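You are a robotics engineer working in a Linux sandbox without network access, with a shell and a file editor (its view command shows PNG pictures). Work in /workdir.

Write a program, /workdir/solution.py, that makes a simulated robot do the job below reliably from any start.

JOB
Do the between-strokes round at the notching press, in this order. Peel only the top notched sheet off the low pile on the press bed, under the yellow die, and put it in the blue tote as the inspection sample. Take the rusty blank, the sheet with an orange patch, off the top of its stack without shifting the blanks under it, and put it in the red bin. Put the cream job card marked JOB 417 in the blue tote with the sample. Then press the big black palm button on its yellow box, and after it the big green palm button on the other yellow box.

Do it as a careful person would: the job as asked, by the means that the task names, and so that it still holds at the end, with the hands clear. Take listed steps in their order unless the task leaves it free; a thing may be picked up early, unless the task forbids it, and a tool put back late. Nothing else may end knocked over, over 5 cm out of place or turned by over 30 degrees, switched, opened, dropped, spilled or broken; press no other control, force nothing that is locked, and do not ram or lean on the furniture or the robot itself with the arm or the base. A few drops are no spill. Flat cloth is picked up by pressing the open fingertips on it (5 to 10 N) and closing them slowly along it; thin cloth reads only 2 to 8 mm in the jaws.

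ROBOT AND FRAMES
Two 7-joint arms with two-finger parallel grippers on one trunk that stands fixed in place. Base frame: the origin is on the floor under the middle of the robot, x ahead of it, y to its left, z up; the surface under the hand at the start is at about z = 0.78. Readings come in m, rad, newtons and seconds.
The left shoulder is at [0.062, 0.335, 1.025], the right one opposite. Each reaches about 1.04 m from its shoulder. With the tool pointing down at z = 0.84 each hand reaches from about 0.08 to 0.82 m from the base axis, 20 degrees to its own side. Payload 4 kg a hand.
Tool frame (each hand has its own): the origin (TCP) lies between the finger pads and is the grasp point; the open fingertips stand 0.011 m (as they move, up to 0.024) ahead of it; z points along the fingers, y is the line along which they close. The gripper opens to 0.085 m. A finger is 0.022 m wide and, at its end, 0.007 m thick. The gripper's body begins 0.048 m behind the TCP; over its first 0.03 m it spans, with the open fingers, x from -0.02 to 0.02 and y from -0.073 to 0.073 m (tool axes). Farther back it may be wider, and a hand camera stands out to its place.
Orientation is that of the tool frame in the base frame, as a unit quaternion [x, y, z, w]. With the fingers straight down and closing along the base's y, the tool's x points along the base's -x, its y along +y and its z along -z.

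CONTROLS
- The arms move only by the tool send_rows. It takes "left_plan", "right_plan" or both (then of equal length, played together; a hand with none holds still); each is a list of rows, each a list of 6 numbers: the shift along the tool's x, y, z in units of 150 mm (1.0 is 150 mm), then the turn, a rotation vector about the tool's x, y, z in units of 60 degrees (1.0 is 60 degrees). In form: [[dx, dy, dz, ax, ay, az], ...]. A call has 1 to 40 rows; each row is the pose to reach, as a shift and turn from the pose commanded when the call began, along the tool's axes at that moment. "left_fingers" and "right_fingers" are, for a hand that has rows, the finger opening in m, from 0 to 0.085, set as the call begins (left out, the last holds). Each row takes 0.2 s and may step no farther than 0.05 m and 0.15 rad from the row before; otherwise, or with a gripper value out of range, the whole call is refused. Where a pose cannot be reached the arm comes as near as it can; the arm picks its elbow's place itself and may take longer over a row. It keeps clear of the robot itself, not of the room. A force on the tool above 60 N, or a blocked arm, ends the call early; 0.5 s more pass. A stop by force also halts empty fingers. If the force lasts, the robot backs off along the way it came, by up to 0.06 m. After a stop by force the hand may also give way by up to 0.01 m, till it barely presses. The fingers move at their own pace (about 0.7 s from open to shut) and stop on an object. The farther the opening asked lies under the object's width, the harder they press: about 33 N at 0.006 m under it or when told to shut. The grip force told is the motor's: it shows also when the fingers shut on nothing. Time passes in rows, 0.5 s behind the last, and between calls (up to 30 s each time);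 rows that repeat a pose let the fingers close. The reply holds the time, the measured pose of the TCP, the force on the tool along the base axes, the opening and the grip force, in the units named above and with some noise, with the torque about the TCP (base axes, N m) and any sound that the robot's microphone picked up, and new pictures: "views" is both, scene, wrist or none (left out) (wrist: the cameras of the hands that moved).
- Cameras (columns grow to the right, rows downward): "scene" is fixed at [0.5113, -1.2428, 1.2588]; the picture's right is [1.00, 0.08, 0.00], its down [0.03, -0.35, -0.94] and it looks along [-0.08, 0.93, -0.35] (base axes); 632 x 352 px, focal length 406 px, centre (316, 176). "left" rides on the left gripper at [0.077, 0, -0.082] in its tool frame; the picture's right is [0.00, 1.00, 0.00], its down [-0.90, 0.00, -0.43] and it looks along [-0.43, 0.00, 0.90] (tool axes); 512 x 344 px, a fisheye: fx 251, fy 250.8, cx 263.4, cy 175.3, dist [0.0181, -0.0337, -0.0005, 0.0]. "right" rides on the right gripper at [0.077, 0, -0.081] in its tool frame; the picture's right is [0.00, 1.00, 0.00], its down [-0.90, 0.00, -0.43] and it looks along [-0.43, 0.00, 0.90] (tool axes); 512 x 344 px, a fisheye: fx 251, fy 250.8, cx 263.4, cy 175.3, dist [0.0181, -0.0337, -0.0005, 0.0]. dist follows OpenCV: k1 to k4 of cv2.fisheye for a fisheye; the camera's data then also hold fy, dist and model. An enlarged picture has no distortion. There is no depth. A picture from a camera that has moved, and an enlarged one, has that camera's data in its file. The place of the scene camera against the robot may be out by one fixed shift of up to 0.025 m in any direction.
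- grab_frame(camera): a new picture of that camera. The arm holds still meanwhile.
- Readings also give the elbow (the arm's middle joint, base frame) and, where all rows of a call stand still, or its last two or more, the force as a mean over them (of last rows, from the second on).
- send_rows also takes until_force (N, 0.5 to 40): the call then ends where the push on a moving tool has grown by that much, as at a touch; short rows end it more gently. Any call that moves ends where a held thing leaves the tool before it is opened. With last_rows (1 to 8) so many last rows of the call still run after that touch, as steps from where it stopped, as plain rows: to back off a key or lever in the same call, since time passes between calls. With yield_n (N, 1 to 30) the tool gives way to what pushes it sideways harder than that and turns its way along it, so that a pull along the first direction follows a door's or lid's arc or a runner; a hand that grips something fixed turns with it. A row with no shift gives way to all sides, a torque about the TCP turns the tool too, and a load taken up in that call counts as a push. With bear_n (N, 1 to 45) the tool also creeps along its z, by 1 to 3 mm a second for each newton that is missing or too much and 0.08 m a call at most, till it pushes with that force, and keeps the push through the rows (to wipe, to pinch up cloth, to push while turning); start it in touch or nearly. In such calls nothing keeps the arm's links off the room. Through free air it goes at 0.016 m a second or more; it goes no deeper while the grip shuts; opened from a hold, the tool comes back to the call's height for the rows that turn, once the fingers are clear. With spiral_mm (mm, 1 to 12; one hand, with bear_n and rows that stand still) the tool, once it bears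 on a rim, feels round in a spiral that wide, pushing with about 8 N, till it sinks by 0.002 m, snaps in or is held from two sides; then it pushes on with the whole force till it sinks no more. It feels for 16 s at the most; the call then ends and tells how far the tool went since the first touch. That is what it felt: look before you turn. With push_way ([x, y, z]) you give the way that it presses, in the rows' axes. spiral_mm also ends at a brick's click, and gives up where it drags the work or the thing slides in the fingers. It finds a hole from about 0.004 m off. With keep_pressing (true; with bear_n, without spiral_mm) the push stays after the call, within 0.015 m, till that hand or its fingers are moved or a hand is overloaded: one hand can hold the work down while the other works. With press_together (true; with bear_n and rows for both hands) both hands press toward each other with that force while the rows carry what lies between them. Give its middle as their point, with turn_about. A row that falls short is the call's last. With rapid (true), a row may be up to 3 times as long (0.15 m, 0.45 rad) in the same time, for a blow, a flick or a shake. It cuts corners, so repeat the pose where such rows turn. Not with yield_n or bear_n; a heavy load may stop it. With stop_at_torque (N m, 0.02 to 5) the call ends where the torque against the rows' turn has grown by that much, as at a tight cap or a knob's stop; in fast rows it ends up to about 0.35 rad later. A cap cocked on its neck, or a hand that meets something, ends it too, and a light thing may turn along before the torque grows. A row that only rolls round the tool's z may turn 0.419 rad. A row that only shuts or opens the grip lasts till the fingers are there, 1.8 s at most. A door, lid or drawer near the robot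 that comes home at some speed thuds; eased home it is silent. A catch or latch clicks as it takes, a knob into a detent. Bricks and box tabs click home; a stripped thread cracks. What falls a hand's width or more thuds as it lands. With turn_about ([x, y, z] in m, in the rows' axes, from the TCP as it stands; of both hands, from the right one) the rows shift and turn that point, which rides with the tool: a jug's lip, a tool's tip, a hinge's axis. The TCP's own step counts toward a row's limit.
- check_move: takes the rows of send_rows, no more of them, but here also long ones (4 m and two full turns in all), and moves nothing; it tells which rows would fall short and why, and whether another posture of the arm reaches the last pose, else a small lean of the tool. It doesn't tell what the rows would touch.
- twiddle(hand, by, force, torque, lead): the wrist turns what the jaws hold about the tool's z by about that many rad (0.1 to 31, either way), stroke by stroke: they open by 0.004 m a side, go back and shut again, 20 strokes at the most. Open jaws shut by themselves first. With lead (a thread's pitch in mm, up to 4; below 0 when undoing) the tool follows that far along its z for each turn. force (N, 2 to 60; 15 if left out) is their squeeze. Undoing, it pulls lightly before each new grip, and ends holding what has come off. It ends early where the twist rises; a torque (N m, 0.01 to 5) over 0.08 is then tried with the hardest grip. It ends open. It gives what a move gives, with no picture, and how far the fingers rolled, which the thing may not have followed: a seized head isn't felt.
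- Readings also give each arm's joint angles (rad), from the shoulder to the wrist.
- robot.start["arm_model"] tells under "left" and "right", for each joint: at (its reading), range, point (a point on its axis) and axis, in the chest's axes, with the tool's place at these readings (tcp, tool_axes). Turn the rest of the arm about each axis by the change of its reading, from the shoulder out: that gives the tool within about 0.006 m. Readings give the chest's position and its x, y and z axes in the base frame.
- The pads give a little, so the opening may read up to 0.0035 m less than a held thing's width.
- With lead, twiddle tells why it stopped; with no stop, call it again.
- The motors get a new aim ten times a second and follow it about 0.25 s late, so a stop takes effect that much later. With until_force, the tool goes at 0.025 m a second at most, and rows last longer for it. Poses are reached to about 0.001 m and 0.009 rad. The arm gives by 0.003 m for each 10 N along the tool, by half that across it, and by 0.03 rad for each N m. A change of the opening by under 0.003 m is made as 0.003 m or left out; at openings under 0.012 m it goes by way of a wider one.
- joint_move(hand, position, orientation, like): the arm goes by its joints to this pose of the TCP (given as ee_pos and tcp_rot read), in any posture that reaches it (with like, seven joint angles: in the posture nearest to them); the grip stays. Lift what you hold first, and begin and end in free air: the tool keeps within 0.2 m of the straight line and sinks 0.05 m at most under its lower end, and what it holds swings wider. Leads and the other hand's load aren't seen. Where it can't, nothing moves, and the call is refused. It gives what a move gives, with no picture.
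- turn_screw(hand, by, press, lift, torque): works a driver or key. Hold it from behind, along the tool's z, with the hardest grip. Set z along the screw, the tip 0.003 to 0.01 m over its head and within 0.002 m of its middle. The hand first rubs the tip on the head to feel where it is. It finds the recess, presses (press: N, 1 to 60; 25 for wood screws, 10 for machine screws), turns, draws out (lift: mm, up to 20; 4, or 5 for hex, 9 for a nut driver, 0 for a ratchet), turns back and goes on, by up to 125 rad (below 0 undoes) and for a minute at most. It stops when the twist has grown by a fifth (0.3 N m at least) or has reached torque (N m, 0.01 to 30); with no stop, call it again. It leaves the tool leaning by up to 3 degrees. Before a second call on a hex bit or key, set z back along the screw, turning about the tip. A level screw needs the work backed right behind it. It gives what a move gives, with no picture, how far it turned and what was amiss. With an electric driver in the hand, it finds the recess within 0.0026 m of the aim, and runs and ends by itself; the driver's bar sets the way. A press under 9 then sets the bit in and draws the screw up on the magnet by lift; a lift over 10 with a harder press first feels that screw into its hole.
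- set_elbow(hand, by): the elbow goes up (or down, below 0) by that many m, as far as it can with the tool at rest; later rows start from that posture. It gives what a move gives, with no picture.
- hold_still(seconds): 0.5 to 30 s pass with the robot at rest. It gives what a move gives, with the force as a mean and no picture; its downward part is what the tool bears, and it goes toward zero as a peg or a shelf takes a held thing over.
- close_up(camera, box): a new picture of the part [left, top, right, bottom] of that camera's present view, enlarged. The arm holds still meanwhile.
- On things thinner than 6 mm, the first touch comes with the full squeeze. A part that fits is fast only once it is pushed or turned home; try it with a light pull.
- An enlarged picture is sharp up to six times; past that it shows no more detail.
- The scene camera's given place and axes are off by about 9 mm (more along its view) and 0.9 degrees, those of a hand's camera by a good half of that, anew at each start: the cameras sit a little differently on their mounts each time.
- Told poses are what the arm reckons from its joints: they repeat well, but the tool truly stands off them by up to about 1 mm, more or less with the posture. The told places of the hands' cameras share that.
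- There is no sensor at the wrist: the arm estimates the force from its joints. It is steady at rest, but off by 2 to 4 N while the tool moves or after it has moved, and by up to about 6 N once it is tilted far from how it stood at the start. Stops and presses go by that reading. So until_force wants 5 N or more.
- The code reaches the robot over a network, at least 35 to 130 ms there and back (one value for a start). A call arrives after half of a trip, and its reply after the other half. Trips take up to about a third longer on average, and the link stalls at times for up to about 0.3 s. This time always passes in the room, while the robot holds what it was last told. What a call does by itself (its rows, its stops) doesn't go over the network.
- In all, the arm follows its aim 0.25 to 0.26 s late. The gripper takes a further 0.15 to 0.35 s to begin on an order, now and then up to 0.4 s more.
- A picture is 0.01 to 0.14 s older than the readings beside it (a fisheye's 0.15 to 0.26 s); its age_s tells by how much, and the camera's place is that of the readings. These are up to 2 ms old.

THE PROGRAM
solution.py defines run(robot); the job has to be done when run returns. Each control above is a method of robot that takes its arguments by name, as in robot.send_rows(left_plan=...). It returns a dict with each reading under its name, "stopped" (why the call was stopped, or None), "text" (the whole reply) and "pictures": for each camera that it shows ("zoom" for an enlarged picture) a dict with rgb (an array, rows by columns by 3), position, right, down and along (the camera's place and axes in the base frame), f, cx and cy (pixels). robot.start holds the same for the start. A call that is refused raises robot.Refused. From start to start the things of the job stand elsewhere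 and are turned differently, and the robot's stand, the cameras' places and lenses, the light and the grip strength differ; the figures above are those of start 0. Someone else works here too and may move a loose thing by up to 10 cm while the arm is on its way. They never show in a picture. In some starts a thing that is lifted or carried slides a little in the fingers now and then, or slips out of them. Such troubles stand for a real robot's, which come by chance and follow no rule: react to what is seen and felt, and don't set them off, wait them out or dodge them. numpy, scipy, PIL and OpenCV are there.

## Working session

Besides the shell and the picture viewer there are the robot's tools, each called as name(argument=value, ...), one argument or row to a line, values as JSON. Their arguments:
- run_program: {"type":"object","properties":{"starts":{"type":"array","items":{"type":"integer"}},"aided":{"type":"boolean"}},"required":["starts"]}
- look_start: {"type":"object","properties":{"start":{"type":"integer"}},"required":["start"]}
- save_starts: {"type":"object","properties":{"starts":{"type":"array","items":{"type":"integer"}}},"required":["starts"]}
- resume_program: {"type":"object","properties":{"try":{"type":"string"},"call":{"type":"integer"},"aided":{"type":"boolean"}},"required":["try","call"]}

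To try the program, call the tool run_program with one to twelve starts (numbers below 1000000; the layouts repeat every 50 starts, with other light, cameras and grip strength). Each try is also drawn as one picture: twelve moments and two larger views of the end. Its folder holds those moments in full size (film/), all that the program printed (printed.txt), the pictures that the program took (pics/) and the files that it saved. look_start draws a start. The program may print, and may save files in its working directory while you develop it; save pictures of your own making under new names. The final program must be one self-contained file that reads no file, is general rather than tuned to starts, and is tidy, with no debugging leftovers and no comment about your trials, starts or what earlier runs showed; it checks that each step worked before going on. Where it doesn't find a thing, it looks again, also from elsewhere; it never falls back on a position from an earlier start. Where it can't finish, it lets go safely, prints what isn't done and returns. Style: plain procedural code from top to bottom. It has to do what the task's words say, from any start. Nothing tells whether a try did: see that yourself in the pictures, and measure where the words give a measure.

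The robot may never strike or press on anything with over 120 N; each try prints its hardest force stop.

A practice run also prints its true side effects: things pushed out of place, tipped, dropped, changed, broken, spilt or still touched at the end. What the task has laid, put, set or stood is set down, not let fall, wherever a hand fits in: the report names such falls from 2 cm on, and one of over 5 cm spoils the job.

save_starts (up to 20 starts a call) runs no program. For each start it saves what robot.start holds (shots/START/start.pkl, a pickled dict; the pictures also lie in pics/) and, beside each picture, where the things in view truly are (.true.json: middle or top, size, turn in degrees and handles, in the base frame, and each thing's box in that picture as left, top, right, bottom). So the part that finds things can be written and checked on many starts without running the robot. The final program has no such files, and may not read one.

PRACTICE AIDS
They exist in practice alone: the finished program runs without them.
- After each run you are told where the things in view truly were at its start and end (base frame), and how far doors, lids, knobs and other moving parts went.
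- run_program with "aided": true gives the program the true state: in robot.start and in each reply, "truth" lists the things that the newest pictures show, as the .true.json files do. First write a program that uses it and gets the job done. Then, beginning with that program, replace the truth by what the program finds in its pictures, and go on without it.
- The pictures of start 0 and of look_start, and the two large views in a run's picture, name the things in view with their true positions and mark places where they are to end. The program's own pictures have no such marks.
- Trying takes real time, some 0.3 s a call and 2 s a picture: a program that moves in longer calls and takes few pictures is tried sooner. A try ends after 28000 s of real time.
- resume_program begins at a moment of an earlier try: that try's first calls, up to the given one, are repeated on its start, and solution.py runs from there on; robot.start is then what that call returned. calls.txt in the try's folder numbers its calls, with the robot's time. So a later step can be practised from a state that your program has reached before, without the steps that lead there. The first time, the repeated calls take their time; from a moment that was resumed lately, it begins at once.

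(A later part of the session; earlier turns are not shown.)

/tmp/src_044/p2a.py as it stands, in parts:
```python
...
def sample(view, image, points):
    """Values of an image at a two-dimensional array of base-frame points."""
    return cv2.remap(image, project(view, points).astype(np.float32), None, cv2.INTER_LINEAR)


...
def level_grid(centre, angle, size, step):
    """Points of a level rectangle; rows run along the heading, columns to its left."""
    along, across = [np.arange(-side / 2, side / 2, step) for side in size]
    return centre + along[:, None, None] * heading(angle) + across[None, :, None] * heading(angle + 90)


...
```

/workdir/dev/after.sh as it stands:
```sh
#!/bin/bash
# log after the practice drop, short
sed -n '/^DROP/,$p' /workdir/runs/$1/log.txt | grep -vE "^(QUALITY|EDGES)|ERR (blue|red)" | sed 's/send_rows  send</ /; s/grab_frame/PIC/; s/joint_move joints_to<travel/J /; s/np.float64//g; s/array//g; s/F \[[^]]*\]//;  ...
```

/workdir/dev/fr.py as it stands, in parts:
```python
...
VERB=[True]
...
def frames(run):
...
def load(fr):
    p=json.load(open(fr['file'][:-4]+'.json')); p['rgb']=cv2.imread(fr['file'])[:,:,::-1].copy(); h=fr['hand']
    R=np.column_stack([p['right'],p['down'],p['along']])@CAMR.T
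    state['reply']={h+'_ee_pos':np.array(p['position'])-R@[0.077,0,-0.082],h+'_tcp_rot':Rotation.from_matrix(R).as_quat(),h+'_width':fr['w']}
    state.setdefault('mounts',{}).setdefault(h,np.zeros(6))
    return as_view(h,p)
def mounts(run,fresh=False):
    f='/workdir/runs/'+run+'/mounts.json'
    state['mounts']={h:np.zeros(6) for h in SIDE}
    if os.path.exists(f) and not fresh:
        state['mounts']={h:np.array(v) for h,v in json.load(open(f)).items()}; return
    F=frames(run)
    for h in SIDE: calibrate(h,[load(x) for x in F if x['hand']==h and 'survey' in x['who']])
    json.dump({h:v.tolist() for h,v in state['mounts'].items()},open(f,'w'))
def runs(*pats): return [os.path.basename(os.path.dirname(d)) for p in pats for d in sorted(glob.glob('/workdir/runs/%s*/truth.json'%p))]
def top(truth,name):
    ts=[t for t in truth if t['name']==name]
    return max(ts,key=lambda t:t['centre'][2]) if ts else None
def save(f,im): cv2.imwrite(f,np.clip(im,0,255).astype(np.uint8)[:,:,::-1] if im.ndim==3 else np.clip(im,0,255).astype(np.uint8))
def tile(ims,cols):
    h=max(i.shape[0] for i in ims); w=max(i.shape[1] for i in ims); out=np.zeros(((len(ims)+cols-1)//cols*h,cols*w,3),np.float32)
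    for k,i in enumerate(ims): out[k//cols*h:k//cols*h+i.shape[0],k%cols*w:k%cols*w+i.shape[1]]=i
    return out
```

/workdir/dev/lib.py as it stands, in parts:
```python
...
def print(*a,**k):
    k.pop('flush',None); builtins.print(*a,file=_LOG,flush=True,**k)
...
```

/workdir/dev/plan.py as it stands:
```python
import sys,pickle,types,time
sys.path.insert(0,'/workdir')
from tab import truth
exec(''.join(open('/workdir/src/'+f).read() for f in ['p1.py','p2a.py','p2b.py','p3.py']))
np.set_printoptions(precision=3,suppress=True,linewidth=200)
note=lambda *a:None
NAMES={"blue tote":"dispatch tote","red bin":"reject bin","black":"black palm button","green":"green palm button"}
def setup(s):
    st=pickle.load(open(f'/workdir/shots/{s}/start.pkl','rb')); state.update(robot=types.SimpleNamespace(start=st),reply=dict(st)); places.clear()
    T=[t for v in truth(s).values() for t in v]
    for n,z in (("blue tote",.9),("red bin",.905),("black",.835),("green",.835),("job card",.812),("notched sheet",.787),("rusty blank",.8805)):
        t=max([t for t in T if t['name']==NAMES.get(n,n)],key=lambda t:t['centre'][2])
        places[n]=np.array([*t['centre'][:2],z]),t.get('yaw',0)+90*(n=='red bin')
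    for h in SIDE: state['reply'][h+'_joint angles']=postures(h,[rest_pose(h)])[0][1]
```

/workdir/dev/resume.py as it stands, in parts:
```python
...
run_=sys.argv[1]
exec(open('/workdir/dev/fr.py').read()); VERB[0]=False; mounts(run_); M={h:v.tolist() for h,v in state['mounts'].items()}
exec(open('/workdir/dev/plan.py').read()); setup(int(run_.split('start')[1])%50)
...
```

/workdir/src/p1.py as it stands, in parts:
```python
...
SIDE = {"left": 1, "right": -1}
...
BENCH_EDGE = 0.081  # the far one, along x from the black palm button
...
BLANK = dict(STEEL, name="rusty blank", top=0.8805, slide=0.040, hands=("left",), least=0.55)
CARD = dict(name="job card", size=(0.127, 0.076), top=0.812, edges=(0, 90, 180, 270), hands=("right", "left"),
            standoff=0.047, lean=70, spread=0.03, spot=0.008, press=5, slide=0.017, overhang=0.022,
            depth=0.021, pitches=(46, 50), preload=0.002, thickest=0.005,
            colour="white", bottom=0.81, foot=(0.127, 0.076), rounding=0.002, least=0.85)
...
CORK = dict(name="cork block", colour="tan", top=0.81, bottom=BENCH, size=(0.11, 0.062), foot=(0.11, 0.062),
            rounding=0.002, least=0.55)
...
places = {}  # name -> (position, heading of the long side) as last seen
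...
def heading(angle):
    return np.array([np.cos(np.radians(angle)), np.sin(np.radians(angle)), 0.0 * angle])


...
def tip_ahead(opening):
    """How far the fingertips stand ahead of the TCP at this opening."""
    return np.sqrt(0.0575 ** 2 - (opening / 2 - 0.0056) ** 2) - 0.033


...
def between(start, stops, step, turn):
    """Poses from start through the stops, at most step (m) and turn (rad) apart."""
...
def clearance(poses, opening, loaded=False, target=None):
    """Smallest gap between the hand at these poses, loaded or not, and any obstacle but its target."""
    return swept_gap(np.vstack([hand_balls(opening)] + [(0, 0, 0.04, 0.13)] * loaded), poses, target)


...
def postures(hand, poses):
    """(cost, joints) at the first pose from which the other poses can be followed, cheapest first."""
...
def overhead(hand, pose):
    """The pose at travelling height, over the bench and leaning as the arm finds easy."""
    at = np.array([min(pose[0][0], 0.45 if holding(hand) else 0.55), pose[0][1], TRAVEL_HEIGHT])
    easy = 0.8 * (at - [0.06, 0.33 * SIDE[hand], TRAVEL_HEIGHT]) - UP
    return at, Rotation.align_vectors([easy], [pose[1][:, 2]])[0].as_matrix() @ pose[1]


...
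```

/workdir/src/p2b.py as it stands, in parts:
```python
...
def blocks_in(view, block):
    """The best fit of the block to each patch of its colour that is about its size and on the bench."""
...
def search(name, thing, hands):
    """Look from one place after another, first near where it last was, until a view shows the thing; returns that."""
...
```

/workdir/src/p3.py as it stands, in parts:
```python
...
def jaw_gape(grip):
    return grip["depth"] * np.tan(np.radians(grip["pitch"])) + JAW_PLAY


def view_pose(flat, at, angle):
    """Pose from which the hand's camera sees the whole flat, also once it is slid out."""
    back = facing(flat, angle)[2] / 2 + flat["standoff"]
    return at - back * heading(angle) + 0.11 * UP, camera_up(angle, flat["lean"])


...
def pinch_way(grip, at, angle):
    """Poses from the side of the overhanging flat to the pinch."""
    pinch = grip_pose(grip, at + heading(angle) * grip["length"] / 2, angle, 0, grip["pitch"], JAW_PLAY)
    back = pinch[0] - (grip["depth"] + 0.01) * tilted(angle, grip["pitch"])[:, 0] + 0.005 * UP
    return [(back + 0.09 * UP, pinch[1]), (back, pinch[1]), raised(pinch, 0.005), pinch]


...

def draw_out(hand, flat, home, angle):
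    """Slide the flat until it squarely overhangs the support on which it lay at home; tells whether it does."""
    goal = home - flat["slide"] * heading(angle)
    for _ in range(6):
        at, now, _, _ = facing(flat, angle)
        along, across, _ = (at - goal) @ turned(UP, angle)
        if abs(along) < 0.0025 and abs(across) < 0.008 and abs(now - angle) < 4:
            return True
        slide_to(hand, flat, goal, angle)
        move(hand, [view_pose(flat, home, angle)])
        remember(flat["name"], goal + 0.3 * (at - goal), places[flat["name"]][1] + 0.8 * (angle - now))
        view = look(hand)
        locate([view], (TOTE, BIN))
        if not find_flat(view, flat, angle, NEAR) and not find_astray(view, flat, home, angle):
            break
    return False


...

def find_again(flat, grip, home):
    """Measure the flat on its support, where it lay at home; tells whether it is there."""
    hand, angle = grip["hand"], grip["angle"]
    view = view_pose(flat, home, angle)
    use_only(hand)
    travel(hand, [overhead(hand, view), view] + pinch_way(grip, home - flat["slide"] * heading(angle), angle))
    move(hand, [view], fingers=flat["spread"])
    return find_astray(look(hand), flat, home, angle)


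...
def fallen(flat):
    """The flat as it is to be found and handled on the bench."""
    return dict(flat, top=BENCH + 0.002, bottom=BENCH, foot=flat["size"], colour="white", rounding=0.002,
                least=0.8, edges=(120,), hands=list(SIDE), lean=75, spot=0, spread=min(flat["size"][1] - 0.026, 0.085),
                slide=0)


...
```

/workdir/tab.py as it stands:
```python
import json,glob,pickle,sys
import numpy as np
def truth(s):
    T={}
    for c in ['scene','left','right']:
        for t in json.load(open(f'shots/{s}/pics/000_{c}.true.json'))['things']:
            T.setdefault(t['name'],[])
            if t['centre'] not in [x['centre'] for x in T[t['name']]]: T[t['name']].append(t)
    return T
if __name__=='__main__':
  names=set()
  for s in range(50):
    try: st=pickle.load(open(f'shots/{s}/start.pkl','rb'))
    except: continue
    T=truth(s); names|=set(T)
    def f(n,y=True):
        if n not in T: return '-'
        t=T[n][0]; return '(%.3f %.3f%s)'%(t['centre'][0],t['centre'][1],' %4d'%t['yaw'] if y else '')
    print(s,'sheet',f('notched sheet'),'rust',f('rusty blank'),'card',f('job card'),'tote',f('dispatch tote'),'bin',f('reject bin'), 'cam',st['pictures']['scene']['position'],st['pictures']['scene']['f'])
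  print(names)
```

```bash
cd /workdir; dev/after.sh 056_start247 | sed -n 10,52p; dev/after.sh 056_start245 | head -12; dev/after.sh 056_start246 | head -12; cat > /tmp/m.py <<'EOF'
exec(open('/workdir/dev/fr.py').read()); VERB[0]=False
ims=[]
for run in runs('056'):
    F=[f for f in frames(run) if 'find_again' in f['who'] or 'fetch' in f['who'] or 'draw_out' in f['who']][1:]
    for f in F[:4 if run[-1]=='7' else 3 if run[-1]=='5' else 2][(run[-1] in '46'):]:
        im=cv2.imread(f['file'])[:,:,::-1]
        im=cv2.resize(im,None,fx=0.8,fy=0.8,interpolation=cv2.INTER_AREA).copy(); cv2.putText(im,run[-3:]+f['file'][-14:-4],(2,12),0,0.45,(255,255,0),1); ims.append(im)
save('/tmp/o.png',tile(ims,3))
EOF
python /tmp/m.py
```

```text
 TRUE job card [0.421, -0.179, 0.781] 10.0 tilt 180
 TRUE sanding block [0.313, -0.162, 0.795] -91.0 tilt 0
 78 186.2 r move<rise [0.385 -0.161 1.130] w 0.03 0.0 
 79 194.8 r J <use_only [0.250 -0.660 1.179] w 0.03 0.0 [-0.7 0. 0.4 1.4 -0. 1.5 0. ] 
 80 202.1 l J <look_from [0.280 -0.162 1.169] w 0.015 0.0 [1.3 0.5 0. 0.8 0.3 1.7 -1.3] 
 82 203.2 l PIC look<look_from<search [0.280 -0.162 1.170] w 0.015 0.1 
 83 207.6 l J <look_from [0.470 0.220 1.170] w 0.015 0.1 [0.4 -0.1 -0. 1.6 0.2 1.1 -0.4] 
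 85 208.8 l PIC look<look_from<search [0.470 0.220 1.170] w 0.015 0.1 
 ERR job card [-1.6 1.3] 0.9
GRIP ['right', (120.0), 50, -1, -20, -0.025] 5.240
FETCH (([0.419, -0.177, 0.782 ]), (10.940)) (([0.599, -0.131, 0.782 ]), (30.0)) (([0.599, -0.131, 0.782 ]), (30.0)) right 90
 86 220.1 l J <use_only [0.249 0.659 1.18 ] w 0.015 0.0 [-0.4 0. 0.7 1.4 -0. 1.5 0. ] 
 87 224.6 r J <fetch [0.418 -0.172 1.130] w 0.03 0.1 [0.1 -0. -0.3 1.7 -0. 1.2 1.3] 
 88 225.6 r move<fetch [0.418 -0.172 1.129] w 0.050 0.1 
 89 228.7 r move<slide_to [0.419 -0.172 0.815] w 0.050 0.0 
 90 230.8 r touch<slide_to [0.419 -0.173 0.805] w 0.050 0.1 the force on the tool change
 91 232.0 r slide_to<fetch [0.419 -0.173 0.804] w 0.050 0.6 
 92 237.7 r slide_to<fetch [0.519 -0.147 0.805] w 0.050 0.9 
 93 242.9 r slide_to<fetch [0.601 -0.127 0.804] w 0.050 0.8 
 94 243.8 r slide_to<fetch [0.600 -0.126 0.826] w 0.050 0.1 
 ERR job card [0.2 3.2] 1.0
 95 246.8 r move<rise [0.551 -0.126 1.13 ] w 0.050 0.0 
 96 253.5 r J <look_from [0.538 -0.131 1.170] w 0.050 0.2 [0.5 0.3 0. 1.2 0.1 1.4 -0.5] 
 98 254.6 r PIC look<look_from<search [0.538 -0.131 1.170] w 0.050 0.1 
 TRUE job card [0.599, -0.135, 0.781] 29.0 tilt 180
 99 257.4 r J <look_from [0.469 -0.22 1.169] w 0.050 0.0 [0.4 -0.1 0. 1.6 0.2 1.1 -0.4] 
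101 258.4 r PIC look<look_from<search [0.469 -0.219 1.169] w 0.050 0.0 
102 263.1 r J <look_from [0.440 -0.520 1.17 ] w 0.050 0.0 [-0.4 0.1 0.2 1.4 -0.2 1.4 0.6] 
104 264.1 r PIC look<look_from<search [0.440 -0.520 1.170] w 0.050 0.1 
 ERR job card [-2.9 -1.8] 0.3
105 269.7 r J <find_again [0.550 -0.205 1.129] w 0.050 0.1 [0.2 0.2 -0.1 1.5 0. 1.1 1.8] 
106 272.0 r move<find_again [0.641 -0.206 0.891] w 0.050 0.0 
108 273.1 r PIC look<find_again<transfer [0.641 -0.205 0.892] w 0.050 0.0 
 ERR job card [0.1 -1.3] -0.3
 ERR job card [-0.3 -1.3] 0.7
109 275.5 r move<slide_to [0.596 -0.131 0.815] w 0.050 0.0 
110 277.8 r touch<slide_to [0.595 -0.131 0.805] w 0.050 0.4 the force on the tool change
111 278.9 r slide_to<draw_out [0.596 -0.131 0.804] w 0.050 0.9 
112 280.3 r slide_to<draw_out [0.597 -0.125 0.804] w 0.050 1.0 
113 281.3 r slide_to<draw_out [0.596 -0.124 0.826] w 0.050 0.1 
114 282.8 r move<draw_out [0.642 -0.204 0.892 ] w 0.050 0.1 
 ERR job card [-1. -4.2] 0.9
116 283.9 r PIC look<draw_out<transfer [0.642 -0.204 0.892 ] w 0.050 0.1 
DROP job card 0 [0.297 -0.258 1.030]
 88 189.8 r move<rise [0.298 -0.258 1.13 ] w 0.002 18.9 
 HELD job card [0. 0. 0.069]
 89 195.8 r J <find_again [0.298 -0.214 1.13 ] w 0.002 19.5 [0.5 -0.3 0. 1.8 0. 1.4 -2. ] 
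 HELD job card [-0. 0.001 0.069]
 90 197.7 r move<find_again [0.297 -0.212 0.921] w 0.030 0.0 heard: thud
 92 198.8 r PIC look<find_again<transfer [0.297 -0.212 0.922] w 0.030 0.0 
 TRUE job card [0.264, -0.164, 0.781] -66.0 tilt 180
 TRUE sanding block [0.299, -0.292, 0.795] -89.0 tilt 0
 93 202.0 r move<rise [0.298 -0.211 1.130] w 0.030 0.0 
 94 202.9 r move<rise [0.296 -0.212 1.129] w 0.030 0.1 
 95 207.6 r J <look_from [0.280 -0.305 1.170] w 0.030 0.1 [1. -0.5 0.3 1.8 0.3 1.6 -0.7] 
DROP job card 2 [0.354 -0.278 1.048]
 72 169.8 r move<rise [0.354 -0.279 1.080] w 0.002 31.2 
 HELD job card [-0.001 0. 0.04 ]
 73 172.6 r move<rise [0.354 -0.278 1.13 ] w 0.002 31.2 
 HELD job card [0. 0. 0.04]
 74 178.0 r J <find_again [0.384 -0.279 1.129] w 0.002 31.2 [0.1 -0.2 -0. 1.8 -0. 1.3 3. ] 
 HELD job card [0. 0. 0.04]
 75 179.9 r move<find_again [0.385 -0.280 0.922 ] w 0.03 0.1 heard: thud
 77 181.0 r PIC look<find_again<transfer [0.385 -0.280 0.922] w 0.03 0.0 
 78 184.7 r move<rise [0.385 -0.280 1.13 ] w 0.03 0.1 
 79 196.1 r J <look_from [0.280 -0.280 1.170] w 0.03 0.1 [0.9 -0.5 0.2 1.8 0.3 1.5 -0.7] 
 81 197.2 r PIC look<look_from<search [0.280 -0.280 1.17 ] w 0.03 0.0 
```

View /tmp/o.png

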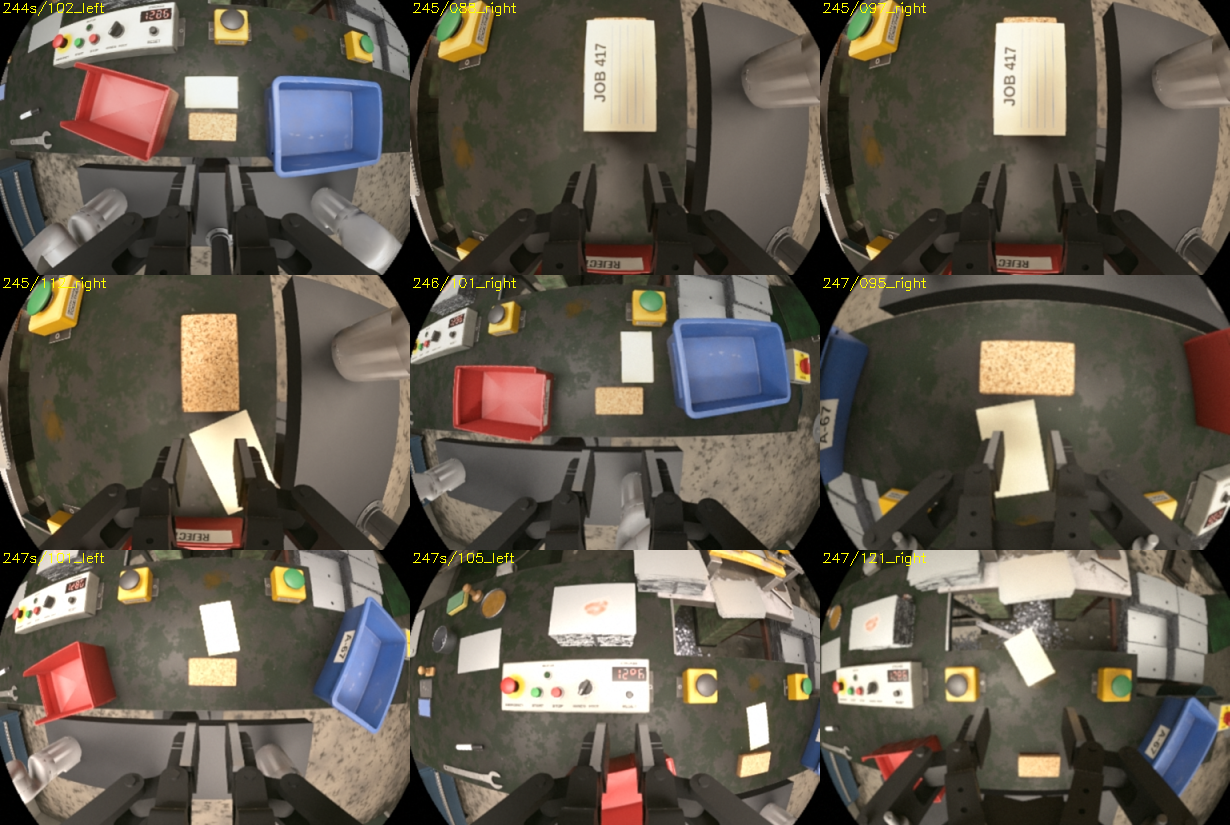

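```bash
cd /workdir; sed -n '/^116/,$p' runs/056_start247/log.txt | grep -v "^QUAL" | head -14 | sed 's/send_rows  send</ /; s/  */ /g' | cut -c1-150;  cat > /tmp/e.py <<'EOF'
exec(open('/workdir/dev/fr.py').read()); VERB[0]=False
exec(re.search(r'def fallen.*?\n\n\n',open('/workdir/src/p3.py').read(),re.S)[0])
for run in runs('056'):
    mounts(run); F=[f for f in frames(run) if 'search' in f['who']]
    row=[]
    for f in F[:7]:
        v=load(f); t=top(f['truth'],'job card')
        if not t or t['centre'][2]<0.7: continue
        g=level_grid(np.array(t['centre']),t['yaw'],(0.11,0.06),0.002); rgb=sample(v,v['rgb'],g).reshape(-1,3)
        o=[]
        for th,tt in ((fallen(CARD),t),(CORK,top(f['truth'],'sanding block'))):
            if not tt: continue
            r=blocks_in(v,th); e=[np.linalg.norm((a-tt['centre'])[:2]) for q,a,an in r]
            o.append('%.2f/%.2f'%(max([x[0] for x,d in zip(r,e) if d<0.02]+[0]),max([x[0] for x,d in zip(r,e) if d>0.02]+[0])))
        print(run[-3:],f['file'][-13:-4].strip('s/'),'d %.2f clear %.1f'%(np.linalg.norm(v['at']-t['centre']),sample(v,v['clear'],g).mean()),np.median(rgb,0).round(),*o,np.round(1000*v['at'][:2]-1000*np.array(t['centre'][:2])))
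EOF
python /tmp/e.py
```

```text
116 283.9 r grab_frame look<draw_out<transfer [ 0.642 -0.2047 0.892 ] F [ 1.2 -0.9 -0.5] w 0.0501 0.1 
 TRUE job card [0.6, -0.129, 0.781] 29.0 tilt 180
EDGES [6.0528 5.8505 5.5838 6.1555]
 ERR job card [ 0.1 -1.5] -0.1
117 290.9 r move<pinch_up [ 0.6458 -0.168 0.8204] F [ 2.4 -1.6 0.6] w 0.0327 0.1 
118 292.4 r move<pinch_up [ 0.6352 -0.1509 0.7964] F [ 2.4 -2.2 1.3] w 0.0327 0.1 
119 294.5 r touch<pinch_up [ 0.6375 -0.1519 0.7871] F [ 3.6 -2.2 1.4] w 0.0327 0.0 the force on the tool change
120 295.7 r pinch_up<transfer [ 0.6369 -0.1515 0.7873] F [ 6.5 -2.5 2.7] w 0.0327 0.2 
121 297.4 r pinch_up<transfer [ 0.6343 -0.1498 0.7853] F [ 3.7 -1.5 0.5] w 0.0 29.0 
122 298.6 r send_rows pinch_up<transfer<transfer [ 0.6334 -0.1499 0.8648] F [ 2.3 -1.9 0. ] w 0.0 29.2 heard: thud, thud
123 300.5 r pinch_up<transfer [ 0.6334 -0.1498 0.8646] F [ 2.2 -2.1 0. ] w 0.0327 0.0 
124 302.5 r pinch_up<transfer [ 0.6459 -0.1685 0.9102] F [ 2.5 -1.5 0.1] w 0.0327 0.1 
125 305.8 r move<rise [ 0.5493 -0.1695 1.13 ] F [ 1.5 0.3 -0.3] w 0.0327 0.0 
126 311.9 r joint_move joints_to<travel<find_again [ 0.5504 -0.2053 1.1301] F [ 1.6 0.6 -0.7] w 0.0327 0.0 [ 0.2 0.2 -0.1 1.4 0. 1.1 1.8] heard: thud
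244 102_left d 0.49 clear 1.0 [232. 241. 255.] 0.98/0.32 0.91/0.42 [-47.  -4.]
245 118_right d 0.51 clear 1.0 [229. 253. 255.] 0.74/0.69 0.49/0.35 [  61. -144.]
245 123_left d 0.67 clear 0.4 [230. 249. 255.] 0.47/0.33 [234. 382.]
245 126_left d 0.87 clear 1.0 [187.  60.  57.] 0.03/0.38 [223. 681.]
245 130_left d 0.56 clear 0.4 [230. 251. 255.] 0.50/0.78 [124. 221.]
245 133_left d 0.72 clear 0.3 [52. 52. 51.] 0.00/0.38 [158. 526.]
245 137_left d 0.71 clear 0.0 [0. 0. 0.] 0.00/0.46 [164. 522.]
245 140_left d 0.78 clear 1.0 [212. 170. 180.] 0.00/0.25 [100. 561.]
247 101_left d 0.49 clear 1.0 [236. 253. 255.] 0.60/0.24 0.77/0.37 [-90.  15.]
247 105_left d 0.64 clear 1.0 [237. 250. 255.] 0.96/0.42 [ 82. 398.]
247 121_right d 0.50 clear 1.0 [237. 249. 255.] 0.00/0.47 0.57/0.48 [-16.  -1.]
247 124_right d 0.53 clear 1.0 [226. 236. 255.] 0.43/0.55 0.63/0.44 [-106.  -88.]
247 128_right d 0.65 clear 1.0 [224. 233. 250.] 0.91/0.27 [-115. -389.]
```

```bash
cd /workdir; cat > /tmp/g.py <<'EOF'
exec(open('/workdir/dev/plan.py').read())
setup(47); f=fallen(CARD); B=places["black"][0]
for angle in (120,110,130):
 for pitch,skew,roll in ((50,-20,-1),(46,0,-1),(40,0,-1),(46,20,-1),(46,10,-1)):
  corner = B * [1, 1, 0] + [BENCH_EDGE + 0.022, -0.18, f["top"]]
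  at=corner+0.038*heading(angle)+0.2*0.127*heading(angle+90)
  g=dict(angle=angle,length=0.076,width=0.127,depth=0.021,pitch=pitch,roll=roll,skew=skew,offset=-0.2*0.127)
  p,R=pinch_way(g,at,angle)[3]; w=jaw_gape(g); tip=tip_ahead(w)
  out=[]
  for name,y in (('up',w/2),('low',-w/2),('lowout',-w/2-0.007)):
    s=np.sign(R[2,1])
    out.append('%s %s'%(name,[tuple(np.round(1000*((p+R@[x,s*y,tip])-[B[0]+BENCH_EDGE,0,0.782])[[0,2]])) for x in (-0.011,0.011)]))
  arm=[(h[0],round(a[0][0],1)) for h in SIDE for a in [postures(h,[overhead(h,(p,R))]+pinch_way(g,at,angle))] if a]
  print(angle,pitch,skew,*out,arm)
EOF
python /tmp/g.py | sed 's/np.float64//g; s/(\(-*[0-9]*\)\.0)/\1/g'
```

```text
120 50 -20 up [(0, 0), (21, 6)] low [(13, -21), (33, -15)] lowout [(16, -25), (36, -20)] [('r', (0.4))]
120 46 0 up [(-2, 0), (17, 0)] low [(8, -20), (27, -20)] lowout [(11, -25), (30, -25)] [('r', (1.4))]
120 40 0 up [(-1, 0), (18, 0)] low [(7, -19), (26, -19)] lowout [(9, -25), (28, -25)] [('r', (2.3))]
120 46 20 up [(-3, 6), (13, 0)] low [(8, -15), (23, -20)] lowout [(11, -20), (26, -25)] []
120 46 10 up [(-3, 3), (15, 0)] low [(8, -18), (25, -20)] lowout [(10, -22), (28, -25)] []
110 50 -20 up [(5, 0), (26, 6)] low [(14, -21), (35, -15)] lowout [(15, -25), (36, -20)] [('r', (0.2))]
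110 46 0 up [(1, 0), (22, 0)] low [(9, -20), (29, -20)] lowout [(10, -25), (31, -25)] [('r', 1)]
110 40 0 up [(2, 0), (23, 0)] low [(8, -19), (29, -19)] lowout [(10, -25), (30, -25)] [('r', (1.2))]
110 46 20 up [(0, 6), (18, 0)] low [(7, -15), (25, -20)] lowout [(9, -20), (27, -25)] []
110 46 10 up [(1, 3), (20, 0)] low [(8, -18), (27, -20)] lowout [(10, -22), (29, -25)] [('r', (2.4))]
130 50 -20 up [(-4, 0), (15, 6)] low [(13, -21), (32, -15)] lowout [(16, -25), (35, -20)] [('r', (0.6))]
130 46 0 up [(-6, 0), (11, 0)] low [(8, -20), (25, -20)] lowout [(11, -25), (28, -25)] []
130 40 0 up [(-4, 0), (13, 0)] low [(7, -19), (24, -19)] lowout [(10, -25), (26, -25)] []
130 46 20 up [(-5, 6), (8, 0)] low [(9, -15), (21, -20)] lowout [(12, -20), (25, -25)] []
130 46 10 up [(-5, 3), (10, 0)] low [(8, -18), (23, -20)] lowout [(12, -22), (27, -25)] []
```

```bash
cd /workdir; cat > /tmp/g.py <<'EOF'
exec(open('/workdir/dev/plan.py').read())
setup(47); places.pop('blue tote')
for F,L,W,pitches in ((CARD,0.076,0.127,(46,50)),(BLANK,0.12,0.185,(37,43))):
 f=fallen(F)
 for angle in (120,130,140):
  for pitch,skew in itertools.product(pitches,(-20,-30)):
   out=[]
   for bx,by in ((0.535,-0.02),(0.535,0.08),(0.585,-0.02),(0.585,0.18),(0.635,0.13)):
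    B=np.array([bx,by,0.835]); places['black']=B,0; places['green']=B-[0,0.38,0],0; r=''
    for y in (-0.15,-0.19):
      g=dict(angle=angle,length=L,width=W,depth=f['depth'],pitch=pitch,roll=-1,skew=skew,offset=-0.2*W)
      at=B*[1,1,0]+[BENCH_EDGE-0.007,y,f['top']]+(L/2-f['depth']/np.cos(np.radians(pitch)))*heading(angle)+(0.2*W-0.005)*heading(angle+90)
      way=pinch_way(g,at,angle); p,R=way[3]; w=jaw_gape(g); tip=tip_ahead(w); s=np.sign(R[2,1])
      c=min([(p+R@[x,s*w/2,tip]) for x in (-0.011,0.011)],key=lambda q:q[2])[0]-bx-BENCH_EDGE
      places[f['name']]=at,angle+90
      v=view_pose(f,at,angle); a=postures('right',[overhead('right',v),v]+way); r+=' %.1f'%a[0][0] if a else '  - '
    out.append(r)
   print(f['name'][:3],angle,pitch,skew,'corner %.0f gap %.1f centre %.0f'%(1000*c,1000*clearance(between(way[0],way,0.03,0.3),w),1000*(at[0]-bx-BENCH_EDGE)),' |'.join(out))
EOF
python /tmp/g.py
```

```text
job 120 46 -20 corner -8 gap 3.9 centre -29  0.6 0.7 | 0.6 0.6 | 1.1 1.3 | 1.3 1.1 |  -   - 
job 120 46 -30 corner -6 gap -2.0 centre -29  0.5 0.5 | 0.4 0.4 | 0.7 0.9 | 1.0 0.8 |  -   - 
job 120 50 -20 corner -8 gap 5.0 centre -27  0.5 0.5 | 0.4 0.4 | 0.9 1.0 | 1.2 0.9 |  -   - 
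job 120 50 -30 corner -6 gap -0.7 centre -27  0.3 0.4 | 0.3 0.3 | 0.6 0.7 | 0.9 0.7 |  -   - 
job 130 46 -20 corner -8 gap 4.8 centre -28  0.9 1.1 | 0.9 0.9 |  -   -  |  -   -  |  -   - 
job 130 46 -30 corner -6 gap 5.0 centre -28  0.7 0.8 | 0.7 0.7 | 2.4 2.9 |  -   -  |  -   - 
job 130 50 -20 corner -8 gap 5.0 centre -26  0.7 0.8 | 0.7 0.7 | 3.2 4.1 |  -   -  |  -   - 
job 130 50 -30 corner -6 gap 5.2 centre -26  0.6 0.6 | 0.5 0.5 | 1.9 2.2 |  -   -  |  -   - 
job 140 46 -20 corner -8 gap 4.8 centre -26  2.7 3.1 | 2.5 2.4 |  -   -  |  -   -  |  -   - 
job 140 46 -30 corner -6 gap 5.0 centre -26  1.7 2.0 | 1.6 1.5 |  -   -  |  -   -  |  -   - 
job 140 50 -20 corner -8 gap 5.0 centre -24  1.9 2.2 | 1.8 1.7 |  -   -  |  -   -  |  -   - 
job 140 50 -30 corner -6 gap 5.2 centre -24  1.3 1.5 | 1.2 1.2 |  -   -  |  -   -  |  -   - 
rus 120 37 -20 corner -8 gap 3.2 centre -44  1.0 1.2 | 0.9 1.0 | 3.9  -  |  -  2.5 |  -   - 
rus 120 37 -30 corner -6 gap -8.6 centre -44  0.8 0.9 | 0.8 0.8 | 1.8 2.4 | 1.4 1.3 |  -   - 
rus 120 43 -20 corner -8 gap 5.0 centre -42  0.8 0.8 | 0.7 0.7 | 2.1 2.8 | 2.1 1.6 |  -   - 
rus 120 43 -30 corner -6 gap -6.4 centre -42  0.6 0.7 | 0.6 0.6 | 1.3 1.7 | 1.2 1.0 |  -   - 
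rus 130 37 -20 corner -8 gap 4.6 centre -44  3.0 3.8 | 2.2 2.4 |  -   -  |  -   -  |  -   - 
rus 130 37 -30 corner -6 gap 4.8 centre -44  1.8 2.3 | 1.2 1.4 |  -   -  |  -   -  |  -   - 
rus 130 43 -20 corner -8 gap 5.0 centre -41  1.9 2.4 | 1.4 1.5 |  -   -  |  -   -  |  -   - 
rus 130 43 -30 corner -6 gap 5.1 centre -41  1.2 1.5 | 0.9 1.0 |  -   -  |  -   -  |  -   - 
rus 140 37 -20 corner -8 gap 4.6 centre -42   -   -  |  -   -  |  -   -  |  -   -  |  -   - 
rus 140 37 -30 corner -6 gap 4.8 centre -42   -   -  |  -   -  |  -   -  |  -   -  |  -   - 
rus 140 43 -20 corner -8 gap 5.0 centre -39   -   -  |  -   -  |  -   -  |  -   -  |  -   - 
rus 140 43 -30 corner -6 gap 5.1 centre -39   -   -  | 4.9 4.2 |  -   -  |  -   -  |  -   - 
```

```bash
cd /workdir; ls; ls src dev backup | head -120; wc -l src/*.py
```

```text
backup
dev
log.txt
pics
runs
shots
solution.py
src
start0
tab.py
backup:
solution_044.py
src_044
src_049
src_054
src_055

dev:
after.sh
blk.py
coll.py
e1.py
e10.py
e2.py
e3.py
e4.py
e5.py
e6.py
e7.py
e8.py
e9.py
fr.py
grid.py
held.sh
kin.py
lg.sh
lib.py
mk.sh
mont.py
offline.py
pe.sh
pk.sh
plan.py
resume.py
steps.py
study.py
t4.py
under.py

src:
p1.py
p2_truth.py
p2a.py
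p2b.py
p3.py
shim.py
t1.py
t2.py
t3.py
t4.py
t4x.py
t5.py
t6.py
t7.py
t8.py
t9.py
  380 src/p1.py
   24 src/p2_truth.py
  138 src/p2a.py
  277 src/p2b.py
  473 src/p3.py
   41 src/shim.py
   25 src/t1.py
   10 src/t2.py
   21 src/t3.py
   27 src/t4.py
   38 src/t4x.py
   16 src/t5.py
   18 src/t6.py
   22 src/t7.py
   21 src/t8.py
   23 src/t9.py
 1554 total
```

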